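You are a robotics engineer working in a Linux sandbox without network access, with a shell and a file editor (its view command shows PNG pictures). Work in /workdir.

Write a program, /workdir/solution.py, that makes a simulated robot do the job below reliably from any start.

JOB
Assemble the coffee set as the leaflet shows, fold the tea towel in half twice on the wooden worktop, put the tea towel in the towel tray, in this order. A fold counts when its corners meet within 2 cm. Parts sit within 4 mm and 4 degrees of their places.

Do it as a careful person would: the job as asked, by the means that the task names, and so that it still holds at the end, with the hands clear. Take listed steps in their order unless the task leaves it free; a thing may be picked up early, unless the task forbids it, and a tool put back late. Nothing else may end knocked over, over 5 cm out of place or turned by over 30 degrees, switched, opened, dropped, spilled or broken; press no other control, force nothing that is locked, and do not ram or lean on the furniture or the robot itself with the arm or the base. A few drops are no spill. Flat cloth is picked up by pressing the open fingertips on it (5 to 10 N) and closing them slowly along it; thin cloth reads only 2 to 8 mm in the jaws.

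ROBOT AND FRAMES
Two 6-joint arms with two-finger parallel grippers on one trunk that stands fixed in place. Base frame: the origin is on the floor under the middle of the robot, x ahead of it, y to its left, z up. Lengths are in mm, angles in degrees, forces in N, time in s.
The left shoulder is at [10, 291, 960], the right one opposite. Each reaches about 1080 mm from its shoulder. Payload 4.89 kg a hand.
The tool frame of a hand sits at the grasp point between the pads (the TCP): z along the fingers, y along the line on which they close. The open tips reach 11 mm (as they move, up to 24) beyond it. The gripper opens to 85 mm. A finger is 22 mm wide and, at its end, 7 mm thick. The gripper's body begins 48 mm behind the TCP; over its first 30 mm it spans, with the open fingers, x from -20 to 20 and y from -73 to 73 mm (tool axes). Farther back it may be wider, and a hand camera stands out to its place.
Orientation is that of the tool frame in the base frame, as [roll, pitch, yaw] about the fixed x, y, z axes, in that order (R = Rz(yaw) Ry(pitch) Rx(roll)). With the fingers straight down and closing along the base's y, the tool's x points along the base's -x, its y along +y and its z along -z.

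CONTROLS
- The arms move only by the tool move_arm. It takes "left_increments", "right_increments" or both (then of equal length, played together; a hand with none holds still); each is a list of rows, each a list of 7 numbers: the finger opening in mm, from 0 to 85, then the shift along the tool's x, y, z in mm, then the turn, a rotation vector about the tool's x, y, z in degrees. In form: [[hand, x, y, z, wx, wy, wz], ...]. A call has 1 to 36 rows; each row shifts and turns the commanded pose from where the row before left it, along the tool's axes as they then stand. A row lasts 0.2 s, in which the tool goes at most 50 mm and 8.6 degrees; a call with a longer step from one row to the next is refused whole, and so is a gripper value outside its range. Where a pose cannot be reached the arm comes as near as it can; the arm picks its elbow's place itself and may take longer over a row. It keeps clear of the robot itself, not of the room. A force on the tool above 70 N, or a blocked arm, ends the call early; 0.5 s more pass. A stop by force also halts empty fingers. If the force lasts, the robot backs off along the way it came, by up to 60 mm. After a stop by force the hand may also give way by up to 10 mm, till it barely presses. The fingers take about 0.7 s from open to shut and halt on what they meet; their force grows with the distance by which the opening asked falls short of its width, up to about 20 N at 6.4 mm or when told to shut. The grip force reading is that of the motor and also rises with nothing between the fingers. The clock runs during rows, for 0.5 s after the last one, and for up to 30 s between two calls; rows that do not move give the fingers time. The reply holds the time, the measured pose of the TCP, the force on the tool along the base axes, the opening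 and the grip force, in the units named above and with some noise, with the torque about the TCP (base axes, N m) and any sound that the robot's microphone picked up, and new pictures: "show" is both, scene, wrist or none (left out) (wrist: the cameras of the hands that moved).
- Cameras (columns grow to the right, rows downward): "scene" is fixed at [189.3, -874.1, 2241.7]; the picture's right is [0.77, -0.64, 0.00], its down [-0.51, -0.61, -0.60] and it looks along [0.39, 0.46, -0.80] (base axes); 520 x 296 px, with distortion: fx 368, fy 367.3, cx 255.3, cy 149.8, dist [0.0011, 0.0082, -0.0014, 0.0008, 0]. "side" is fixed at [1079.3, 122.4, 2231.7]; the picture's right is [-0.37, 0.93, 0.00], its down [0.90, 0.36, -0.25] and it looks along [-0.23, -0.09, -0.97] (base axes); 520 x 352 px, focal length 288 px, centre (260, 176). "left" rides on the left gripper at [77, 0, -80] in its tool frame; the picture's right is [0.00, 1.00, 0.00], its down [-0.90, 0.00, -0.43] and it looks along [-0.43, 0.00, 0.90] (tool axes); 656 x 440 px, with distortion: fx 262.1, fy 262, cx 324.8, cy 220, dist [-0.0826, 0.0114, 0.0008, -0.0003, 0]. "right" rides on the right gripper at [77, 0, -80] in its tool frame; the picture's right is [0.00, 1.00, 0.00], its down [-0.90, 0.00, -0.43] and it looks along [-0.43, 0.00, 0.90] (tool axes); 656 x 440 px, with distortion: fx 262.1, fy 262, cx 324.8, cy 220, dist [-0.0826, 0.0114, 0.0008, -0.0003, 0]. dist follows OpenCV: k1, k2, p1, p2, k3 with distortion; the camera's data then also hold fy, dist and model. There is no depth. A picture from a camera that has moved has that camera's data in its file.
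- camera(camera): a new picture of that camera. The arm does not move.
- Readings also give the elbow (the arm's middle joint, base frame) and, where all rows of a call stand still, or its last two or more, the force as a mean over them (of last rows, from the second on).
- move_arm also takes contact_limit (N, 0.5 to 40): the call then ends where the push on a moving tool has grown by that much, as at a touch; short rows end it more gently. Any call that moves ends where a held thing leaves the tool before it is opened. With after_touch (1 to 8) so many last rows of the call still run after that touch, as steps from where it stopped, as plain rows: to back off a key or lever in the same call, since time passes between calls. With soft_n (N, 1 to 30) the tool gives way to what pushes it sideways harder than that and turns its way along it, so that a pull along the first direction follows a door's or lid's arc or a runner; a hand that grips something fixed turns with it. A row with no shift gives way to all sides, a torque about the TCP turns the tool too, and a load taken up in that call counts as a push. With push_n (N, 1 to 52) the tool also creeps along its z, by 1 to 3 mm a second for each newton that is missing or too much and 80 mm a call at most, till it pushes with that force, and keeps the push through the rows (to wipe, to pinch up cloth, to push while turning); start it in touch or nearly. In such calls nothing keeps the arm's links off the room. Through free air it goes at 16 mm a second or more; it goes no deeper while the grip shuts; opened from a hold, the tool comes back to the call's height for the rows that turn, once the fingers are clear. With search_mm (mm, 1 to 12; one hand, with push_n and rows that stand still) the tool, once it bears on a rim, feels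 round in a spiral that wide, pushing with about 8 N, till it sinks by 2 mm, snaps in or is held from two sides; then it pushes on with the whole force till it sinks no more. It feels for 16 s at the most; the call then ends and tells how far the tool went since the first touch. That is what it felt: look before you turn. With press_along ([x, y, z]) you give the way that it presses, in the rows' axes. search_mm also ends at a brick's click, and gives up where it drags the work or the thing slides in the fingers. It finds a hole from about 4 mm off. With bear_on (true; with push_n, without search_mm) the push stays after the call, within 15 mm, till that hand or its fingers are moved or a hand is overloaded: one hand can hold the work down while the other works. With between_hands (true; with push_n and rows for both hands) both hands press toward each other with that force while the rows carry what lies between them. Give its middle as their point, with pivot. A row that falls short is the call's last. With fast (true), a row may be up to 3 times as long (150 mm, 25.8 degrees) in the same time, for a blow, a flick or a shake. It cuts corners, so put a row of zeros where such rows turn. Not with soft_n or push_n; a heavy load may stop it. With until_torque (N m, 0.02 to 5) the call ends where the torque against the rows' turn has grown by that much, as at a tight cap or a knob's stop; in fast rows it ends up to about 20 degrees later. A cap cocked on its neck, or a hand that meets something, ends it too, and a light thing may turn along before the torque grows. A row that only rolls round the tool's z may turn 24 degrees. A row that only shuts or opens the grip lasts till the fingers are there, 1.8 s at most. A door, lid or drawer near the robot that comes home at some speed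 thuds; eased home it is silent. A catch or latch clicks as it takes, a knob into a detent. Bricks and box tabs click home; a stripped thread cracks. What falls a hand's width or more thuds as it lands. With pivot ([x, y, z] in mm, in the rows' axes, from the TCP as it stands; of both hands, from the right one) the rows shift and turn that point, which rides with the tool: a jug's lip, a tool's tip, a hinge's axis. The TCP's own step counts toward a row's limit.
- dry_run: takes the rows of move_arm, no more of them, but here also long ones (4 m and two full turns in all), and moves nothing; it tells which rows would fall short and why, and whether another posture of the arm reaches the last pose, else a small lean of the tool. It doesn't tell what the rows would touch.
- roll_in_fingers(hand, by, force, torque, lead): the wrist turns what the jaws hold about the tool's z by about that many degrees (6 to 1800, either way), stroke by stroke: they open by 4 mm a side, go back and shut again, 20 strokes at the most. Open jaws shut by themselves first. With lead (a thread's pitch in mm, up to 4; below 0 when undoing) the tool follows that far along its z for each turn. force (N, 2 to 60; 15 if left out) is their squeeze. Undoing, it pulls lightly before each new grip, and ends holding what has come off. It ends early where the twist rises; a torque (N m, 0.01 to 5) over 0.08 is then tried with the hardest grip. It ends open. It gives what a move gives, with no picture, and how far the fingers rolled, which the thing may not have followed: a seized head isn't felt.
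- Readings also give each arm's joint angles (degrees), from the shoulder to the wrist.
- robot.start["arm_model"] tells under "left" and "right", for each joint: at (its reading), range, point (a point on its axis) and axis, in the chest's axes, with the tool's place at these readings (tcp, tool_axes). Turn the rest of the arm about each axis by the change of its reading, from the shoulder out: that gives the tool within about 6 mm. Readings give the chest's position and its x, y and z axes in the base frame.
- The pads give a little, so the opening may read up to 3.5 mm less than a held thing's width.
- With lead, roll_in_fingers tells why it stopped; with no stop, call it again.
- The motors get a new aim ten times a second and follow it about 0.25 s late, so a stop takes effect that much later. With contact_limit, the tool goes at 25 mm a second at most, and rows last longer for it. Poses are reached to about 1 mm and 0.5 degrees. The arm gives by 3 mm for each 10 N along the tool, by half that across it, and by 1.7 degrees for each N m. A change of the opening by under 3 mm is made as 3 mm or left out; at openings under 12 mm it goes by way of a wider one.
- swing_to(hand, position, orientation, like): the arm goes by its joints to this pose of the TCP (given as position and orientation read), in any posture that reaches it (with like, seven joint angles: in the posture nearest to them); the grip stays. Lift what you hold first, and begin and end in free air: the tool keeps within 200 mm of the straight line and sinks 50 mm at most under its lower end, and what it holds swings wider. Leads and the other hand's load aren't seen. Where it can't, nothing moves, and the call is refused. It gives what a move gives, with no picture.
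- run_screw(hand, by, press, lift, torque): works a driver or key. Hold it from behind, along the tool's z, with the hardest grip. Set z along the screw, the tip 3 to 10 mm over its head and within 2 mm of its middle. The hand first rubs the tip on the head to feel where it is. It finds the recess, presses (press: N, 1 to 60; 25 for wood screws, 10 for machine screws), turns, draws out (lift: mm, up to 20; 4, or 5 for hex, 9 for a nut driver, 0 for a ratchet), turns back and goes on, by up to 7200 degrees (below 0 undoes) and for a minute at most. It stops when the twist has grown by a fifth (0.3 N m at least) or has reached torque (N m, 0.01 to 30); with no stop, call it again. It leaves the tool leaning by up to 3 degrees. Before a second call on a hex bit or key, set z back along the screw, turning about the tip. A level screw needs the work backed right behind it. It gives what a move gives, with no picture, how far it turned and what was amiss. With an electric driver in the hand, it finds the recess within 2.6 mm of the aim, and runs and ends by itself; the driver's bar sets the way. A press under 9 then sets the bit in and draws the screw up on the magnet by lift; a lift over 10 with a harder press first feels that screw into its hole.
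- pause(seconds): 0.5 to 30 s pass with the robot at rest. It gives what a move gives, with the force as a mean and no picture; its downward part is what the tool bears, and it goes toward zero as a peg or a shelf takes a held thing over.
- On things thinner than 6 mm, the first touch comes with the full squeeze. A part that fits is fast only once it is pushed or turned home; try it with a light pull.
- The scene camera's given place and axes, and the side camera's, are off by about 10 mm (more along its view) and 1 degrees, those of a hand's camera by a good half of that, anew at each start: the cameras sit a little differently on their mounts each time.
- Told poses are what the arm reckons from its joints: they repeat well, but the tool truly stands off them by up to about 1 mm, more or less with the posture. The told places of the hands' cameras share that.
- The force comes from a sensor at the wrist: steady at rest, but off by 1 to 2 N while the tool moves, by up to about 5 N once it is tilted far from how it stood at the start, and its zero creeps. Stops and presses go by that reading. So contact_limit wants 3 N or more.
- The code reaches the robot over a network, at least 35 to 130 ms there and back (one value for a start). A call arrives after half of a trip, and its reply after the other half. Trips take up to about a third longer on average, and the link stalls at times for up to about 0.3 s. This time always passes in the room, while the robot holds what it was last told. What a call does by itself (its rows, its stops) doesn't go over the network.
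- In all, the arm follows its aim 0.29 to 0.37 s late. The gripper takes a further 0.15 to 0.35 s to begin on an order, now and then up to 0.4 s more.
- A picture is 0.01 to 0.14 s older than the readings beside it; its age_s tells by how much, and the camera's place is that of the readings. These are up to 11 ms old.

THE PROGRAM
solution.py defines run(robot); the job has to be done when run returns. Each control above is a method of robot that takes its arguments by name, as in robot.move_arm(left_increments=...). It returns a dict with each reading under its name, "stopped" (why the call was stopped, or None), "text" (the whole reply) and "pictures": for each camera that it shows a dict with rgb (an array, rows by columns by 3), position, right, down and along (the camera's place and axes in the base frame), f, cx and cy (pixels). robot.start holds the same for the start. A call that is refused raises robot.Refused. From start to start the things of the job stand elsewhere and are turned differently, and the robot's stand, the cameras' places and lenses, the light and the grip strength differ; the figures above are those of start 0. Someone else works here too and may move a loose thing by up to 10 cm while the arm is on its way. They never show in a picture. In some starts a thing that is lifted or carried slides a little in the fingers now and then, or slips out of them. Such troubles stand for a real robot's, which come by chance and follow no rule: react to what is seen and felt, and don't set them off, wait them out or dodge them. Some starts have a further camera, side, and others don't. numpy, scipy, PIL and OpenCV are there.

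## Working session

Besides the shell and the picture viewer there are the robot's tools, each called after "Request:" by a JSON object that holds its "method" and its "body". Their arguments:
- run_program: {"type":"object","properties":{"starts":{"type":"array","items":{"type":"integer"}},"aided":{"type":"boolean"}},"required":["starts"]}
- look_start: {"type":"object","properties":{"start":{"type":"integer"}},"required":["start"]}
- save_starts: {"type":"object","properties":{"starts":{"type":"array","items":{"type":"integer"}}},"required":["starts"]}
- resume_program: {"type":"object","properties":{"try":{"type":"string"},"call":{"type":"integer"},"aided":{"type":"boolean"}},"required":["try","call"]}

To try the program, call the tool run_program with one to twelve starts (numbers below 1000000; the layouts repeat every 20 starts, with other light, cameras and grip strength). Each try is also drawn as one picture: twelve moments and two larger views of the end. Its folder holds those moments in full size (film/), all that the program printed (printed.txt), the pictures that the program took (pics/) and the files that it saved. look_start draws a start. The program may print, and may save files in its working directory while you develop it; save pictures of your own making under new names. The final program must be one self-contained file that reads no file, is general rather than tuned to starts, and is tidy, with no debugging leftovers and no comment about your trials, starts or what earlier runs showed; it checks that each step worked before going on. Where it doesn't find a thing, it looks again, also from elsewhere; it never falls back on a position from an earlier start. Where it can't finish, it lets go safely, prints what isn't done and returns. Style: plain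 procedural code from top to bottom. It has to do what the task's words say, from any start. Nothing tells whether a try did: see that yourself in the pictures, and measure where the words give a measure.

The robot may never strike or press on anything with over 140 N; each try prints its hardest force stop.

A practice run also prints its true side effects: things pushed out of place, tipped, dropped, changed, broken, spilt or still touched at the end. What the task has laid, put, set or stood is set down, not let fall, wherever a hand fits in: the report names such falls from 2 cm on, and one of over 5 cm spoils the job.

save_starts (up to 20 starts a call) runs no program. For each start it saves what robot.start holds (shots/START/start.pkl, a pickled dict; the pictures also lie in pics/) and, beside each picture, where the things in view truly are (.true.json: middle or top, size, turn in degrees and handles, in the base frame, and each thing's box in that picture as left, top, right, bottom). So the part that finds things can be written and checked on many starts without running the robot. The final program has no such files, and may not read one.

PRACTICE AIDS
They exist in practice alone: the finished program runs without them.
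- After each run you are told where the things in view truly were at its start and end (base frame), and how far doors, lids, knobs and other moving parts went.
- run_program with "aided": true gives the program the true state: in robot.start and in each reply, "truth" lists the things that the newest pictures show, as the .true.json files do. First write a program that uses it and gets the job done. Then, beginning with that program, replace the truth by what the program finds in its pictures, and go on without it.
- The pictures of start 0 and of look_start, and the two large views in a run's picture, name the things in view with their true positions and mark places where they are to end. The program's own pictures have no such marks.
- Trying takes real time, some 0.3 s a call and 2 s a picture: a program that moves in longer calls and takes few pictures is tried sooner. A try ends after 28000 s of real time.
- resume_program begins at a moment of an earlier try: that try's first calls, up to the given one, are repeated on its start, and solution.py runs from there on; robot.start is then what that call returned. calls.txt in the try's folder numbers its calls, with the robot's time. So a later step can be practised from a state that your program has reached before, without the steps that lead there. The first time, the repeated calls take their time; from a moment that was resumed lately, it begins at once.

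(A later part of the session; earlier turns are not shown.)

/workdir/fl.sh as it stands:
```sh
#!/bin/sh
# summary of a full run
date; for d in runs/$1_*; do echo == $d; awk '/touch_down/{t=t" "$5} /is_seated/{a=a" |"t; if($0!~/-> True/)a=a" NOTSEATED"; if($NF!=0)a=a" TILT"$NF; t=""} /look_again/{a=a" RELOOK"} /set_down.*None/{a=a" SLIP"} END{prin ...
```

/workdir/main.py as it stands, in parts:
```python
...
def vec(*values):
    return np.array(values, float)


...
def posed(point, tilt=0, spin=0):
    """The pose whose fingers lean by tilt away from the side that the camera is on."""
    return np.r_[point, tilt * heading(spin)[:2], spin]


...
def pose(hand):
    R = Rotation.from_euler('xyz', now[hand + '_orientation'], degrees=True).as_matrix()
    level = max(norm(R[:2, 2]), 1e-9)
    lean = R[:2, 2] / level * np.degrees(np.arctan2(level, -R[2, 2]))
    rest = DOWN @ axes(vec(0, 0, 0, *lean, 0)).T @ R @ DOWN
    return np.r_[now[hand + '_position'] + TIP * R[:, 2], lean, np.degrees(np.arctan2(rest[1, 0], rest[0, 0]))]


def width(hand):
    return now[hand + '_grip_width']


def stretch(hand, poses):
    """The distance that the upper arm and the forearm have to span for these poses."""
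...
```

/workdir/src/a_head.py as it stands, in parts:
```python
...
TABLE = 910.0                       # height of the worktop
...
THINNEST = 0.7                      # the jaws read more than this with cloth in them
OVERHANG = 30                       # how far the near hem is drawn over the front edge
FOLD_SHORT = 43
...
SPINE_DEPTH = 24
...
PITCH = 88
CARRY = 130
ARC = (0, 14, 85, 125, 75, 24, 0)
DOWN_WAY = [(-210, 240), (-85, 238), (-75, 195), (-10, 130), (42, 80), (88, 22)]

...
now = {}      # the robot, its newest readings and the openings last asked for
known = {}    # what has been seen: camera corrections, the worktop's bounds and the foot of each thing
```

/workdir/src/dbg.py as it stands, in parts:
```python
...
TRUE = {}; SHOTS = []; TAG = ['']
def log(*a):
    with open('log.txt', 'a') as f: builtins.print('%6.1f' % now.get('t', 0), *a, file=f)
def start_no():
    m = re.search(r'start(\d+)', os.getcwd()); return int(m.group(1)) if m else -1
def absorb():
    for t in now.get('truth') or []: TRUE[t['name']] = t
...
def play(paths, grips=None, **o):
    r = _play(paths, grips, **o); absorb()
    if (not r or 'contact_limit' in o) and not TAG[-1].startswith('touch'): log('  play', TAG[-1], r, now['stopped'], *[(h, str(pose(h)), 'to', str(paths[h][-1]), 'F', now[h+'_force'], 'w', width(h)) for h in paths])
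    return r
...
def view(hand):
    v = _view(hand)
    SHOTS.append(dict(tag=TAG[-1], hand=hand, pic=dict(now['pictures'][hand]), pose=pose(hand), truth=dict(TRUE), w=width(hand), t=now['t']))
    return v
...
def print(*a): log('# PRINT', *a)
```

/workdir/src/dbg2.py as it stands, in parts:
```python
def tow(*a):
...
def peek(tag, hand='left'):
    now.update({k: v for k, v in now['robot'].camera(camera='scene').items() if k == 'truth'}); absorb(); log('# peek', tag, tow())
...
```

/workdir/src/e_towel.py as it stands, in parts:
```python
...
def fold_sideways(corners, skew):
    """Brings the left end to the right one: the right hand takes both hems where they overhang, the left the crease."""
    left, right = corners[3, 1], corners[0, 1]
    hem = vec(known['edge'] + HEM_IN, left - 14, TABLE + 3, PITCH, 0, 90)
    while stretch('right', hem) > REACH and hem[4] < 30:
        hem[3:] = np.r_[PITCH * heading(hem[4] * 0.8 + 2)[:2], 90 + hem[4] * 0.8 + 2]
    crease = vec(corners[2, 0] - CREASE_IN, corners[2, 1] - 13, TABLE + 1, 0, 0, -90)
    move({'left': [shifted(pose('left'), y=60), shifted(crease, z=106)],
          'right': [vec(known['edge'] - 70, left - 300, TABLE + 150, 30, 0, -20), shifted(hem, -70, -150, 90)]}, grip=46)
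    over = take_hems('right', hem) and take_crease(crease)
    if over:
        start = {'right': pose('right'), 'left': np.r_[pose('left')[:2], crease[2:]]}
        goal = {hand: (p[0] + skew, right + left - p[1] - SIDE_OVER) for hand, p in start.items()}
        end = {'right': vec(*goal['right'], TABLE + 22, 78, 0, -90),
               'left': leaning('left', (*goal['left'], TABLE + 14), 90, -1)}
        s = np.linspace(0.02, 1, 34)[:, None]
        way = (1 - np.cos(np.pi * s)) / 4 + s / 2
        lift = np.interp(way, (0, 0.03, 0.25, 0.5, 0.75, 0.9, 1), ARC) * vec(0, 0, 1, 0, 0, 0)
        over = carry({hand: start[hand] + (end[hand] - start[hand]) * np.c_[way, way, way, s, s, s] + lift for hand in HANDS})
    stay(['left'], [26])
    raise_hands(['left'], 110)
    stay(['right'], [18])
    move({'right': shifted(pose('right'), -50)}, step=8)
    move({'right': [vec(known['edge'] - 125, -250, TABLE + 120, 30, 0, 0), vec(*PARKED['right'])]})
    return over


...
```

```bash
cd /workdir; ./fl.sh 030 150 | grep -v -E "seat|pinch .left,right"
```

```text
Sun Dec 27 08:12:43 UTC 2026
== runs/030_start320
  49.1 # see_towel  (561,-113,-25) (846,-108,1) (844,295,1) (556,290,-24)
  82.0 # see_towel  c0(-14,-112,-6) c1(+3,+2,8) c3(-10,290,-1) c2-c3(-9,-2,6) top 16 MAX 9
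  96.7 # take_hems right -> True 2.3
 103.0 # pinch [left] 30 -> True [2.3]
 126.7 # see_stack  c0(-13,-113,-9) c1(-5,+2,0) c2(-8,-6,-2) c3(-1,-5,6) top 21 MAX 10
 146.1 # see_stack  c0(55,-112,1) c1(-2,+1,9) c2(-5,-7,8) c3(+3,-5,12) top 20 MAX 9
 155.7 # pinch [left] 38 -> True [7.5]
 155.7 # peek pinched [709.3  52.1 913. ] TRUE c0(56,-114,1) c1(-2,+2,9) c2(-5,-7,7) c3(+3,-5,12) top 24 MAX 9
 158.5 # peek at [ 708.  -408.6  126. ] w 2.9 TRUE c0(67,-50,1) c1(+0,+2,11) c2(-2,-5,11) c3(+4,+4,14) top 138 MAX 11
 164.6 # peek at [786.7 -54.3 130.4] w 2.9 TRUE c0(144,282,1) c1(+2,+0,11) c2(+2,-7,10) c3(+7,+3,14) top 144 MAX 11
 167.0 # peek at [789.8  34.9  80.8] w 2.9 TRUE c0(137,353,5) c1(+0,+1,14) c2(+3,-1,13) c3(+9,+10,17) top 94 MAX 13
 168.9 # peek at [789.5  78.9  21.6] w 2.9 TRUE c0(136,363,5) c1(+0,+1,14) c2(+2,-1,13) c3(+9,+11,17) top 38 MAX 14
 174.1 # see_stack  c0(136,363,5) c1(+0,+1,14) c2(+3,-1,13) c3(+9,+10,17) top 27 MAX 13
== runs/030_start322
  49.1 # see_towel  (561,-162,-24) (847,-157,1) (845,246,1) (556,240,-23)
  73.1 # see_towel  c0(-11,-163,-5) c1(+3,+4,8) c3(-12,240,-3) c2-c3(-3,+0,9) top 16 MAX 5
  88.8 # take_hems right -> True 2.4
  95.4 # pinch [left] 30 -> True [8.4]
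 121.2 # see_stack  c0(-15,-173,-18) c1(-4,+2,-4) c2(-5,-2,-3) c3(-2,+2,7) top 24 MAX 5
 139.7 # see_stack  c0(36,-172,1) c1(+6,+2,12) c2(+4,-3,14) c3(+8,+2,17) top 23 MAX 8
 149.4 # pinch [left] 38 -> True [8.1]
 149.4 # peek pinched [710.3 -13.9 913. ] TRUE c0(38,-175,1) c1(+6,+2,12) c2(+4,-3,13) c3(+8,+2,17) top 23 MAX 8
 152.4 # peek at [ 709.8 -416.5  125.4] w 7.5 TRUE c0(57,-114,1) c1(+6,+2,12) c2(+5,-2,14) c3(+8,+10,19) top 134 MAX 13
 158.9 # peek at [779.1 -55.8 129.6] w 7.5 TRUE c0(140,212,1) c1(+8,+2,11) c2(+8,-3,12) c3(+6,+7,15) top 139 MAX 10
 161.4 # peek at [776.2  34.2  80.5] w 7.5 TRUE c0(134,279,5) c1(+3,+2,16) c2(+6,+1,14) c3(+4,+17,19) top 89 MAX 17
 163.5 # peek at [774.4  77.8  21.3] w 7.5 TRUE c0(136,287,5) c1(+3,+2,16) c2(+6,+1,14) c3(+3,+17,19) top 32 MAX 17
 169.1 # see_stack  c0(136,287,5) c1(+2,+2,16) c2(+6,+1,14) c3(+3,+17,19) top 31 MAX 17
== runs/030_start326
  49.2 # see_towel  (561,-112,-25) (846,-106,1) (844,297,1) (556,290,-24)
  72.9 # see_towel  c0(-11,-112,-4) c1(+2,+4,8) c3(-13,290,-3) c2-c3(-6,+0,6) top 16 MAX 6
  87.3 # take_hems right -> True 2.3
  93.8 # pinch [left] 30 -> True [3.5]
 118.7 # see_stack  c0(-11,-115,-11) c1(-4,+3,1) c2(-10,+2,0) c3(-6,-4,4) top 23 MAX 10
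 139.8 # see_stack  c0(52,-116,1) c1(+1,+4,12) c2(-6,+2,13) c3(+0,-2,14) top 22 MAX 7
 149.7 # pinch [left] 38 -> True [6.2]
 149.7 # peek pinched [710.2  47.8 913.3] TRUE c0(53,-115,1) c1(+1,+4,12) c2(-6,+2,13) c3(+0,-3,14) top 29 MAX 8
 152.5 # peek at [ 708.8 -413.1  125.9] w 3.1 TRUE c0(59,-41,1) c1(-2,+3,10) c2(-6,-8,7) c3(+0,-11,9) top 141 MAX 14
 158.7 # peek at [724.5 -54.6 129.6] w 3.1 TRUE c0(77,290,1) c1(-2,+2,10) c2(-5,-7,7) c3(-2,-5,12) top 146 MAX 9
 161.2 # peek at [726.7  35.9  79.3] w 3.1 TRUE c0(81,353,5) c1(-4,+5,14) c2(-8,+0,16) c3(-5,+7,21) top 96 MAX 9
 163.2 # peek at [728.9  79.1  22.3] w 3.1 TRUE c0(81,367,5) c1(-4,+5,14) c2(-8,+0,16) c3(-5,+8,20) top 41 MAX 9
 168.8 # see_stack  c0(81,367,5) c1(-4,+5,14) c2(-8,+0,16) c3(-5,+8,20) top 23 MAX 9
== runs/030_start340
  49.8 # see_towel  (560,-113,-24) (847,-107,1) (844,296,1) (556,289,-25)
  74.7 # see_towel  c0(-11,-114,-6) c1(+1,+5,7) c3(-13,289,-5) c2-c3(-5,+0,5) top 16 MAX 5
  98.9 # take_hems right -> True 6.8
 105.5 # pinch [left] 30 -> True [8.5]
 112.7   play carry  False None ('left', '[680.5 -97.5 927.6  -0.7  -0.1  79.1]', 'to', '[ 683.6 -111.4  924.     0.     0.    90. ]', 'F', [-4.8, 2.6
 113.8   play carry  False None ('left', '[ 683.9 -103.   929.4    0.1    0.2   83.3]', 'to', '[ 683.6 -111.4  924.     0.     0.    90. ]', 'F', [-5.
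 120.5   play fold_sideways  False None ('right', '[571.3 -87.2 940.4  98.7  -0.3 -80. ]', 'to', '[527.8 -87.9 940.8  99.4  -0.4 -80.1]', 'F', [3.8, 1
 130.2 # see_stack  c0(-8,-128,-6) c1(-2,+4,6) c2(+4,-14,-3) c3(-4,-3,8) top 26 MAX 19
 151.2 # see_stack  c0(56,-128,1) c1(+0,+4,11) c2(+5,-15,1) c3(-1,-3,14) top 26 MAX 20
 161.0 # pinch [left] 38 -> True [3.6]
 161.0 # peek pinched [699.1  38.7 912.4] TRUE c0(58,-126,1) c1(+0,+4,11) c2(+5,-15,1) c3(-2,-3,14) top 26 MAX 20
 163.9 # peek at [ 698.8 -422.4  125.2] w 3.6 TRUE c0(72,-53,1) c1(+0,+3,11) c2(+6,-16,1) c3(-1,-6,13) top 142 MAX 20
 170.6 # peek at [796.8 -38.6 130.5] w 3.6 TRUE c0(170,299,1) c1(-1,+4,12) c2(+7,-13,1) c3(-3,-3,11) top 148 MAX 19
 172.9 # peek at [799.4  46.2  94.7] w 3.6 TRUE c0(170,379,5) c1(-2,+11,15) c2(+3,-9,5) c3(-3,+3,17) top 112 MAX 21
 174.6 # peek at [800.8  71.3  54.8] w 3.6 TRUE c0(170,379,5) c1(-2,+10,15) c2(+3,-10,5) c3(-3,+3,17) top 72 MAX 21
 176.1 # peek at [800.3  72.5  22.8] w 3.6 TRUE c0(170,378,5) c1(-2,+11,15) c2(+3,-9,5) c3(-3,+4,17) top 40 MAX 21
 181.8 # see_stack  c0(170,378,5) c1(-2,+11,15) c2(+3,-9,5) c3(-3,+4,17) top 32 MAX 21
== runs/030_start342
  48.3 # see_towel  (561,-162,-25) (846,-158,1) (846,245,1) (556,241,-23)
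  71.7 # see_towel  c0(-12,-161,-6) c1(+4,+3,8) c3(-12,241,-3) c2-c3(-2,+0,9) top 16 MAX 5
  91.3 # take_hems right -> True 6.2
  97.7 # pinch [left] 30 -> True [8.2]
 104.2   play carry  False None ('left', '[ 681.1 -120.9  942.9   -0.3    0.5   63.4]', 'to', '[ 683.4 -161.5  924.     0.     0.    90. ]', 'F', [-2.
 105.1   play carry  False None ('left', '[ 683.  -123.7  945.9    0.2   -0.4   64. ]', 'to', '[ 683.4 -161.5  924.     0.     0.    90. ]', 'F', [-3.
 110.7   play fold_sideways  False None ('right', '[ 567.7 -103.6  961.4   99.    -0.6  -60.1]', 'to', '[ 525.4 -104.6  961.6   99.5   -0.6  -59.8]', 
 119.2 # see_stack  c0(-9,-159,-11) c1(-1,+3,4) c2(-12,+13,-3) c3(-12,+20,6) top 23 MAX 23
 138.4 # see_stack  c0(60,-160,1) c1(+7,+5,13) c2(-7,+15,11) c3(-3,+22,20) top 23 MAX 22
 147.9 # pinch [left] 38 -> True [8.2]
 147.9 # peek pinched [703.1  21.1 913.1] TRUE c0(63,-161,1) c1(+7,+4,13) c2(-7,+14,11) c3(-3,+21,20) top 24 MAX 21
 150.7 # peek at [ 702.8 -381.8  125.5] w 3.1 TRUE c0(66,-92,1) c1(+7,+5,12) c2(-6,+18,12) c3(-2,+29,19) top 139 MAX 29
 156.7 # peek at [780.9 -41.  128.8] w 3.1 TRUE c0(142,220,1) c1(+9,+1,11) c2(-4,+13,13) c3(-2,+22,22) top 142 MAX 24
 158.9 # peek at [777.2  43.9  95. ] w 3.1 TRUE c0(138,299,5) c1(+7,+4,19) c2(-3,+20,18) c3(+0,+32,20) top 108 MAX 32
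 160.8 # peek at [777.5  68.9  54.8] w 3.1 TRUE c0(138,299,5) c1(+6,+4,19) c2(-3,+20,18) c3(-1,+33,19) top 68 MAX 33
 162.2 # peek at [777.3  71.9  22. ] w 3.1 TRUE c0(138,299,5) c1(+6,+4,18) c2(-4,+20,17) c3(-1,+32,19) top 38 MAX 32
 167.5 # see_stack  c0(138,299,5) c1(+6,+4,18) c2(-3,+20,18) c3(-1,+32,19) top 26 MAX 32
== runs/030_start346
  50.3 # see_towel  (560,-112,-26) (845,-110,1) (846,293,1) (557,290,-22)
  74.5 # see_towel  c0(-14,-112,-7) c1(+6,+3,8) c3(-12,290,-1) c2-c3(-4,-1,11) top 16 MAX 7
  89.6 # take_hems right -> True 2.4
  96.3 # pinch [left] 30 -> True [7.7]
 104.0   play carry  False None ('left', '[ 679.6 -106.5  924.6   -0.3    0.    84.5]', 'to', '[ 684.4 -112.   924.     0.     0.    90. ]', 'F', [-5.
 105.0   play carry  False None ('left', '[ 683.7 -106.   927.7   -0.4   -0.1   84.4]', 'to', '[ 684.4 -112.   924.     0.     0.    90. ]', 'F', [-8.
 111.7   play fold_sideways  False None ('right', '[571.8 -87.7 939.5  99.1  -0.2 -80.7]', 'to', '[528.6 -88.3 939.6  99.1  -0.2 -80.7]', 'F', [0.3, 2
 123.0 # see_stack  c0(-14,-117,-14) c1(-1,+2,2) c2(-6,-2,0) c3(-2,+1,8) top 23 MAX 6
 143.6 # see_stack  c0(36,-117,1) c1(+8,+3,12) c2(+1,-2,13) c3(+7,+2,18) top 23 MAX 9
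 153.7 # pinch [left] 38 -> True [6.7]
 153.7 # peek pinched [695.1  52.3 912.8] TRUE c0(39,-119,1) c1(+7,+3,12) c2(+1,-2,13) c3(+7,+2,18) top 22 MAX 8
 156.7 # peek at [ 694.9 -408.1  125.3] w 3.2 TRUE c0(54,-52,1) c1(+10,+3,11) c2(+4,-1,13) c3(+7,+7,16) top 139 MAX 10
 163.1 # peek at [726.9 -39.4 132.1] w 3.2 TRUE c0(84,294,1) c1(+10,-1,10) c2(+3,-6,9) c3(+8,+0,17) top 147 MAX 10
 165.5 # peek at [728.5  45.9  95.1] w 3.2 TRUE c0(83,372,5) c1(+8,+3,16) c2(+4,+2,18) c3(+10,+10,20) top 109 MAX 14
 167.3 # peek at [727.8  70.6  54.7] w 3.2 TRUE c0(83,372,5) c1(+8,+3,16) c2(+4,+2,18) c3(+9,+10,20) top 70 MAX 13
 168.9 # peek at [729.4  72.6  22.7] w 3.2 TRUE c0(83,373,5) c1(+7,+2,16) c2(+3,+2,18) c3(+9,+10,20) top 46 MAX 13
 174.5 # see_stack  c0(83,372,5) c1(+7,+3,16) c2(+4,+2,18) c3(+9,+10,20) top 26 MAX 13
== runs/030_start360
  49.6 # see_towel  (564,-111,-32) (841,-107,1) (840,296,1) (558,290,-31)
  73.3 # see_towel  c0(-14,-112,-12) c1(+1,+4,4) c3(-15,290,-12) c2-c3(-6,+0,-3) top 16 MAX 6
  87.7 # take_hems right -> True 2.4
  94.2 # pinch [left] 30 -> True [7.7]
 118.6 # see_stack  c0(-11,-125,-16) c1(-4,+3,-1) c2(-10,+0,-4) c3(-7,+2,5) top 21 MAX 10
 138.8 # see_stack  c0(55,-125,1) c1(+7,+3,12) c2(+0,-1,11) c3(+6,+1,18) top 21 MAX 8
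 148.4 # pinch [left] 44 -> True [8.0]
 148.4 # peek pinched [702.   40.7 913. ] TRUE c0(56,-126,1) c1(+7,+3,12) c2(+0,+0,11) c3(+6,+2,18) top 23 MAX 8
 151.3 # peek at [ 701.4 -419.6  125.8] w 7.7 TRUE c0(61,-61,1) c1(+9,+3,11) c2(+1,+0,11) c3(+5,+11,18) top 141 MAX 12
 157.6 # peek at [785.7 -53.7 128.9] w 7.7 TRUE c0(139,280,1) c1(+11,+0,9) c2(+4,-3,9) c3(+7,+8,17) top 144 MAX 11
 160.1 # peek at [787.5  35.9  79.6] w 7.7 TRUE c0(139,344,5) c1(+11,+3,17) c2(+5,+1,19) c3(+8,+18,21) top 95 MAX 20
 162.1 # peek at [787.9  78.5  22.5] w 7.7 TRUE c0(139,354,5) c1(+10,+3,17) c2(+4,+3,19) c3(+8,+19,21) top 38 MAX 21
 167.5 # see_stack  c0(139,354,5) c1(+10,+3,17) c2(+4,+2,18) c3(+8,+18,22) top 30 MAX 20
== runs/030_start362
  49.9 # see_towel  (561,-162,-28) (843,-157,1) (842,246,1) (557,240,-28)
  78.7 # see_towel  c0(-12,-162,-11) c1(-1,+5,4) c3(-14,240,-11) c2-c3(-5,+1,0) top 16 MAX 5
  94.0 # take_hems right -> True 2.2
 100.7 # pinch [left] 30 -> True [7.0]
 125.6 # see_stack  c0(-15,-176,-18) c1(-4,+4,-4) c2(-6,+5,-4) c3(-5,+10,4) top 21 MAX 11
 147.6 # see_stack  c0(43,-175,1) c1(+5,+4,12) c2(+3,+4,13) c3(+5,+10,17) top 21 MAX 11
 157.8 # pinch [left] 44 -> True [5.9]
 157.8 # peek pinched [709.8 -14.4 912.1] TRUE c0(44,-176,1) c1(+5,+4,12) c2(+2,+4,13) c3(+5,+10,17) top 23 MAX 11
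 160.8 # peek at [ 709.7 -417.5  125.5] w 3.3 TRUE c0(54,-96,1) c1(+6,+4,12) c2(+4,+4,14) c3(+5,+10,17) top 143 MAX 11
 167.2 # peek at [779.6 -56.1 131. ] w 3.7 TRUE c0(138,228,1) c1(+4,+2,11) c2(+1,+0,12) c3(+2,+4,18) top 148 MAX 4
 169.7 # peek at [775.6  33.6  79.2] w 3.7 TRUE c0(129,290,6) c1(+1,+13,16) c2(-2,+14,18) c3(+0,+22,21) top 97 MAX 22
 171.9 # peek at [775.1  77.6  22.4] w 3.7 TRUE c0(131,300,5) c1(+1,+14,16) c2(-3,+15,18) c3(-1,+22,21) top 41 MAX 22
 177.7 # see_stack  c0(131,300,5) c1(+1,+13,16) c2(-3,+14,18) c3(-1,+22,21) top 27 MAX 22
== runs/030_start366
  48.4 # see_towel  (564,-111,-32) (841,-107,1) (839,296,1) (559,289,-32)
  76.8 # see_towel  c0(-13,-111,-12) c1(-2,+4,3) c3(-15,290,-12) c2-c3(-8,+1,-4) top 16 MAX 8
  91.0 # take_hems right -> True 2.5
  97.2 # pinch [left] 30 -> True [7.6]
 121.0 # see_stack  c0(-13,-128,-19) c1(-5,+3,-5) c2(-11,+5,-8) c3(-10,+7,1) top 21 MAX 12
 141.8 # see_stack  c0(47,-128,1) c1(+6,+3,12) c2(-2,+4,12) c3(+3,+7,19) top 21 MAX 8
 151.2 # pinch [left] 44 -> True [3.6]
 151.2 # peek pinched [704.3  34.2 912.6] TRUE c0(46,-126,1) c1(+6,+3,12) c2(-2,+4,12) c3(+3,+7,19) top 25 MAX 8
 154.0 # peek at [ 703.4 -424.8  125.9] w 3.6 TRUE c0(51,-48,1) c1(+6,+2,12) c2(-1,+4,12) c3(+3,+7,18) top 144 MAX 8
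 160.1 # peek at [738.1 -54.4 130.9] w 3.6 TRUE c0(91,290,1) c1(+4,+3,10) c2(-4,+4,11) c3(+0,+5,18) top 148 MAX 8
 162.4 # peek at [738.5  36.   80. ] w 3.6 TRUE c0(87,351,6) c1(+2,+16,17) c2(-5,+17,17) c3(+0,+23,22) top 98 MAX 23
 164.4 # peek at [739.1  77.8  21.5] w 3.6 TRUE c0(89,358,5) c1(+1,+15,16) c2(-6,+17,17) c3(-1,+23,22) top 43 MAX 23
 169.9 # see_stack  c0(89,358,5) c1(+1,+15,16) c2(-6,+17,17) c3(-2,+23,22) top 32 MAX 23
== runs/030_start380
  48.3 # see_towel  (562,-112,-28) (843,-106,1) (840,297,1) (558,289,-32)
  76.9 # see_towel  c0(-12,-112,-12) c1(-2,+3,4) c3(-14,290,-11) c2-c3(-9,-1,-5) top 16 MAX 9
  91.1 # take_hems right -> True 2.4
  97.3 # pinch [left] 30 -> True [3.2]
 104.5   play carry  False None ('left', '[ 682.6 -113.8  924.4   -0.2   -0.2   84.9]', 'to', '[ 682.9 -120.1  924.     0.     0.    90. ]', 'F', [-0.
 105.4   play carry  False None ('left', '[ 682.6 -113.7  927.8    0.2    0.2   84.8]', 'to', '[ 682.9 -120.1  924.     0.     0.    90. ]', 'F', [-0.
 111.0   play fold_sideways  False None ('right', '[573.5 -89.5 939.2  98.9  -0.8 -82.5]', 'to', '[530.  -90.2 939.1  99.2   0.1 -81.5]', 'F', [0.1, 1
 120.5 # see_stack  c0(-5,-108,-16) c1(-8,+2,-4) c2(-18,-8,-20) c3(-26,-1,-9) top 17 MAX 26
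 137.9 # see_stack  c0(55,-108,1) c1(+4,+2,12) c2(-13,-8,4) c3(-15,+0,17) top 17 MAX 20
 147.0 # pinch [left] 38 -> True [6.7]
 147.0 # peek pinched [697.8  58.7 913.4] TRUE c0(57,-106,1) c1(+4,+3,11) c2(-13,-8,4) c3(-15,+0,18) top 26 MAX 20
 150.1 # peek at [ 697.8 -402.6  161.8] w 3.2 TRUE c0(63,2,1) c1(+12,+2,4) c2(-8,-6,1) c3(-7,-3,9) top 175 MAX 22
 156.2 # peek at [785.3 -48.4 163.5] w 3.2 TRUE c0(147,324,1) c1(+11,-14,16) c2(-3,-16,15) c3(-2,-16,28) top 179 MAX 18
 158.3 # peek at [787.9  25.8 135.2] w 3.2 TRUE c0(144,394,5) c1(+12,+0,15) c2(-1,-5,13) c3(-1,+3,24) top 150 MAX 14
 160.1 # peek at [788.6  66.9  80.6] w 3.2 TRUE c0(144,395,5) c1(+11,+0,17) c2(-1,-4,17) c3(-1,+6,26) top 96 MAX 13
 161.8 # peek at [789.3  78.6  22.5] w 3.2 TRUE c0(143,395,5) c1(+12,+1,17) c2(-1,-3,17) c3(+0,+7,26) top 47 MAX 14
 167.0 # see_stack  c0(143,395,5) c1(+12,+0,17) c2(-1,-3,17) c3(+0,+7,26) top 32 MAX 14
== runs/030_start382
  48.2 # see_towel  (564,-162,-30) (842,-158,1) (841,245,1) (557,240,-29)
  76.4 # see_towel  c0(-15,-162,-15) c1(-3,+5,2) c3(-14,240,-9) c2-c3(-4,+1,2) top 16 MAX 6
  91.3 # take_hems right -> True 2.3
  97.7 # pinch [left] 30 -> True [8.1]
 104.2   play carry  False None ('left', '[ 678.6 -120.4  943.4   -0.4   -0.    63.2]', 'to', '[ 681.8 -160.3  924.     0.     0.    90. ]', 'F', [-4.
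 105.1   play carry  False None ('left', '[ 680.9 -125.   945.3   -0.3   -0.2   66. ]', 'to', '[ 681.8 -160.3  924.     0.     0.    90. ]', 'F', [-5.
 111.5   play fold_sideways  False None ('right', '[ 571.6 -107.4  960.    98.8    0.2  -61.7]', 'to', '[ 528.4 -108.2  958.9   98.8    0.2  -61.7]', 
 120.0 # see_stack  c0(-12,-161,-22) c1(-7,+4,-7) c2(-4,+10,-5) c3(-9,+20,1) top 26 MAX 22
 139.3 # see_stack  c0(50,-162,1) c1(+6,+4,12) c2(+8,+10,10) c3(+5,+21,15) top 25 MAX 22
 149.0 # pinch [left] 38 -> True [8.1]
 149.0 # peek pinched [697.9  19.9 912.5] TRUE c0(52,-163,1) c1(+6,+4,12) c2(+8,+10,10) c3(+5,+20,15) top 23 MAX 21
 152.2 # peek at [ 697.8 -382.6  160.5] w 8.1 TRUE c0(56,-46,1) c1(+7,+3,12) c2(+9,+9,8) c3(+6,+20,14) top 173 MAX 21
 158.0 # peek at [781.4 -51.7 162.8] w 8.1 TRUE c0(144,239,1) c1(+8,-2,14) c2(+9,+10,14) c3(+6,+16,29) top 175 MAX 18
 160.1 # peek at [778.4  24.6 135.2] w 8.1 TRUE c0(135,322,5) c1(+9,+6,17) c2(+12,+15,9) c3(+10,+29,12) top 148 MAX 31
 161.9 # peek at [777.   65.8  80. ] w 8.1 TRUE c0(135,322,5) c1(+9,+6,17) c2(+12,+16,10) c3(+9,+30,13) top 93 MAX 31
 163.7 # peek at [776.9  77.   22.4] w 8.1 TRUE c0(135,322,5) c1(+9,+6,17) c2(+11,+16,10) c3(+9,+31,14) top 35 MAX 32
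 168.9 # see_stack  c0(135,322,5) c1(+9,+6,17) c2(+12,+16,9) c3(+9,+31,14) top 32 MAX 32
== runs/030_start386
  49.5 # see_towel  (563,-113,-30) (842,-108,1) (840,295,1) (559,288,-31)
  73.3 # see_towel  c0(-13,-114,-12) c1(-4,+3,3) c3(-13,288,-10) c2-c3(-10,+0,-5) top 16 MAX 10
  92.7 # take_hems right -> True 7.3
  99.2 # pinch [left] 30 -> True [3.1]
 106.5   play carry  False None ('left', '[ 681.2 -111.2  924.5   -0.1    0.    84.9]', 'to', '[ 682.2 -117.1  924.     0.     0.    90. ]', 'F', [0.1
 107.5   play carry  False None ('left', '[ 682.  -110.4  927.1   -0.1    0.    84.3]', 'to', '[ 682.2 -117.1  924.     0.     0.    90. ]', 'F', [0.2
 113.4   play fold_sideways  False None ('right', '[573.1 -89.  939.6  98.7  -0.5 -82.4]', 'to', '[529.8 -90.2 938.7  99.1  -0.3 -82. ]', 'F', [5.0, 2
 122.9 # see_stack  c0(-9,-117,-17) c1(-9,+2,-6) c2(-16,+7,-13) c3(-14,+10,-3) top 20 MAX 17
 142.5 # see_stack  c0(43,-117,1) c1(+3,+3,12) c2(-8,+8,12) c3(-1,+11,18) top 20 MAX 12
 152.0 # pinch [left] 38 -> True [3.6]
 152.0 # peek pinched [691.   57.3 912.7] TRUE c0(43,-116,1) c1(+3,+2,12) c2(-8,+7,12) c3(-1,+11,19) top 30 MAX 12
 155.3 # peek at [ 689.9 -403.   160.6] w 3.1 TRUE c0(39,2,1) c1(+3,+0,11) c2(-8,+8,11) c3(-2,+9,18) top 177 MAX 14
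 161.3 # peek at [739.9 -48.5 165.3] w 3.1 TRUE c0(91,322,2) c1(+6,-16,22) c2(-5,-5,30) c3(-1,-3,39) top 183 MAX 17
 163.5 # peek at [739.9  26.4 135.7] w 3.1 TRUE c0(86,393,5) c1(+5,+2,17) c2(-5,+16,15) c3(+1,+21,22) top 151 MAX 21
 165.4 # peek at [741.5  66.3  79.8] w 3.1 TRUE c0(86,393,5) c1(+5,+3,18) c2(-5,+18,17) c3(+1,+26,23) top 95 MAX 26
 167.3 # peek at [741.1  78.3  22.7] w 3.1 TRUE c0(86,393,5) c1(+5,+2,18) c2(-6,+19,17) c3(+0,+26,22) top 40 MAX 26
 172.7 # see_stack  c0(86,393,5) c1(+5,+2,18) c2(-6,+19,17) c3(+0,+26,22) top 40 MAX 26
```

```bash
cd /workdir; python3 - <<'E'
def sub(f,a,b,n=1):
    s=open('/workdir/src/'+f).read(); assert s.count(a)>=1,(f,a); open('/workdir/src/'+f,'w').write(s.replace(a,b))
sub('e_towel.py',"vec(*goal['right'], TABLE + 22, hem[3], -hem[4], -hem[5])","vec(*goal['right'], TABLE + 22, 78, 0, -90)")
sub('e_towel.py',"(0, 14, 85, 125, 75, 24, 0)","ARC")
sub('a_head.py',"CARRY = 130","CARRY = 130\nARC = (0, 14, 85, 125, 75, 24, 0)")
sub('a_head.py',"OVERHANG = 29 ","OVERHANG = 30 ")
sub('a_head.py',"[(-140, 130), (-55, 130), (35, 80), (78, 22)]","[(-210, 240), (-85, 238), (-75, 195), (-10, 130), (42, 80), (88, 22)]")
E
cat > tmp/var.py <<'E'

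def assemble(): pass
V = start_no()//20 % 4
if V in (1, 3): ARC = (0, 14, 100, 165, 98, 30, 0)
if V == 2: DOWN_WAY = [(-210, 240), (-95, 238), (-70, 200), (5, 135), (52, 80), (92, 22)]
if V == 3: SPINE_DEPTH = 20
_move = move
def move(ways, grip=None, step=40, rest=0, **o):
    if step == 14 and len(ways['left']) > 4:
        w = ways['left']
        for part in [w[:2], w[2:4], w[4:6], w[6:]]:
            r = _move({'left': part}, grip, step, rest, **o); peek('at %s w %.1f' % (pose('left')[:3] - (0, known['tray'][1], TABLE), width('left')))
        return r
    return _move(ways, grip, step, rest, **o)
_carry = carry
def carry(paths):
    if len(paths['left']) != 34: return _carry(paths)
    ys = []
    for a, b in ((0, 1), (1, 7), (7, 12), (12, 17), (17, 22), (22, 27), (27, 34)):
        r = play({h: p[a:b] for h, p in paths.items()}, **({'show': 'wrist'} if b == 27 else {}))
        if b == 27: TAG.append('midfold'); view('left'); view('right'); TAG.pop()
        now.update({k: v for k, v in now['robot'].camera(camera='scene').items() if k == 'truth'}); absorb()
        ys.append(int(TRUE['tea towel']['own_corners'][0][1]))
    log('# drag', ys, tow())
    return r
E
./mk.sh src/dbg.py src/dbg2.py tmp/var.py; cd tmp; python3 - <<'E'
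from fake import *
for x,y in ((710,50),(760,190),(790,250),(850,250),(850,377),(770,190),(760,390)): print(x,y,stretch('left',posed((x,y,TABLE+240))))
E
```

```text
983 main.py
710 50 782.4412074484701
760 190 773.2877611073907
790 250 783.7655522664215
850 250 832.826935190901
850 377 818.5237859810176
770 190 781.11507998826
760 390 743.8670256321353
```

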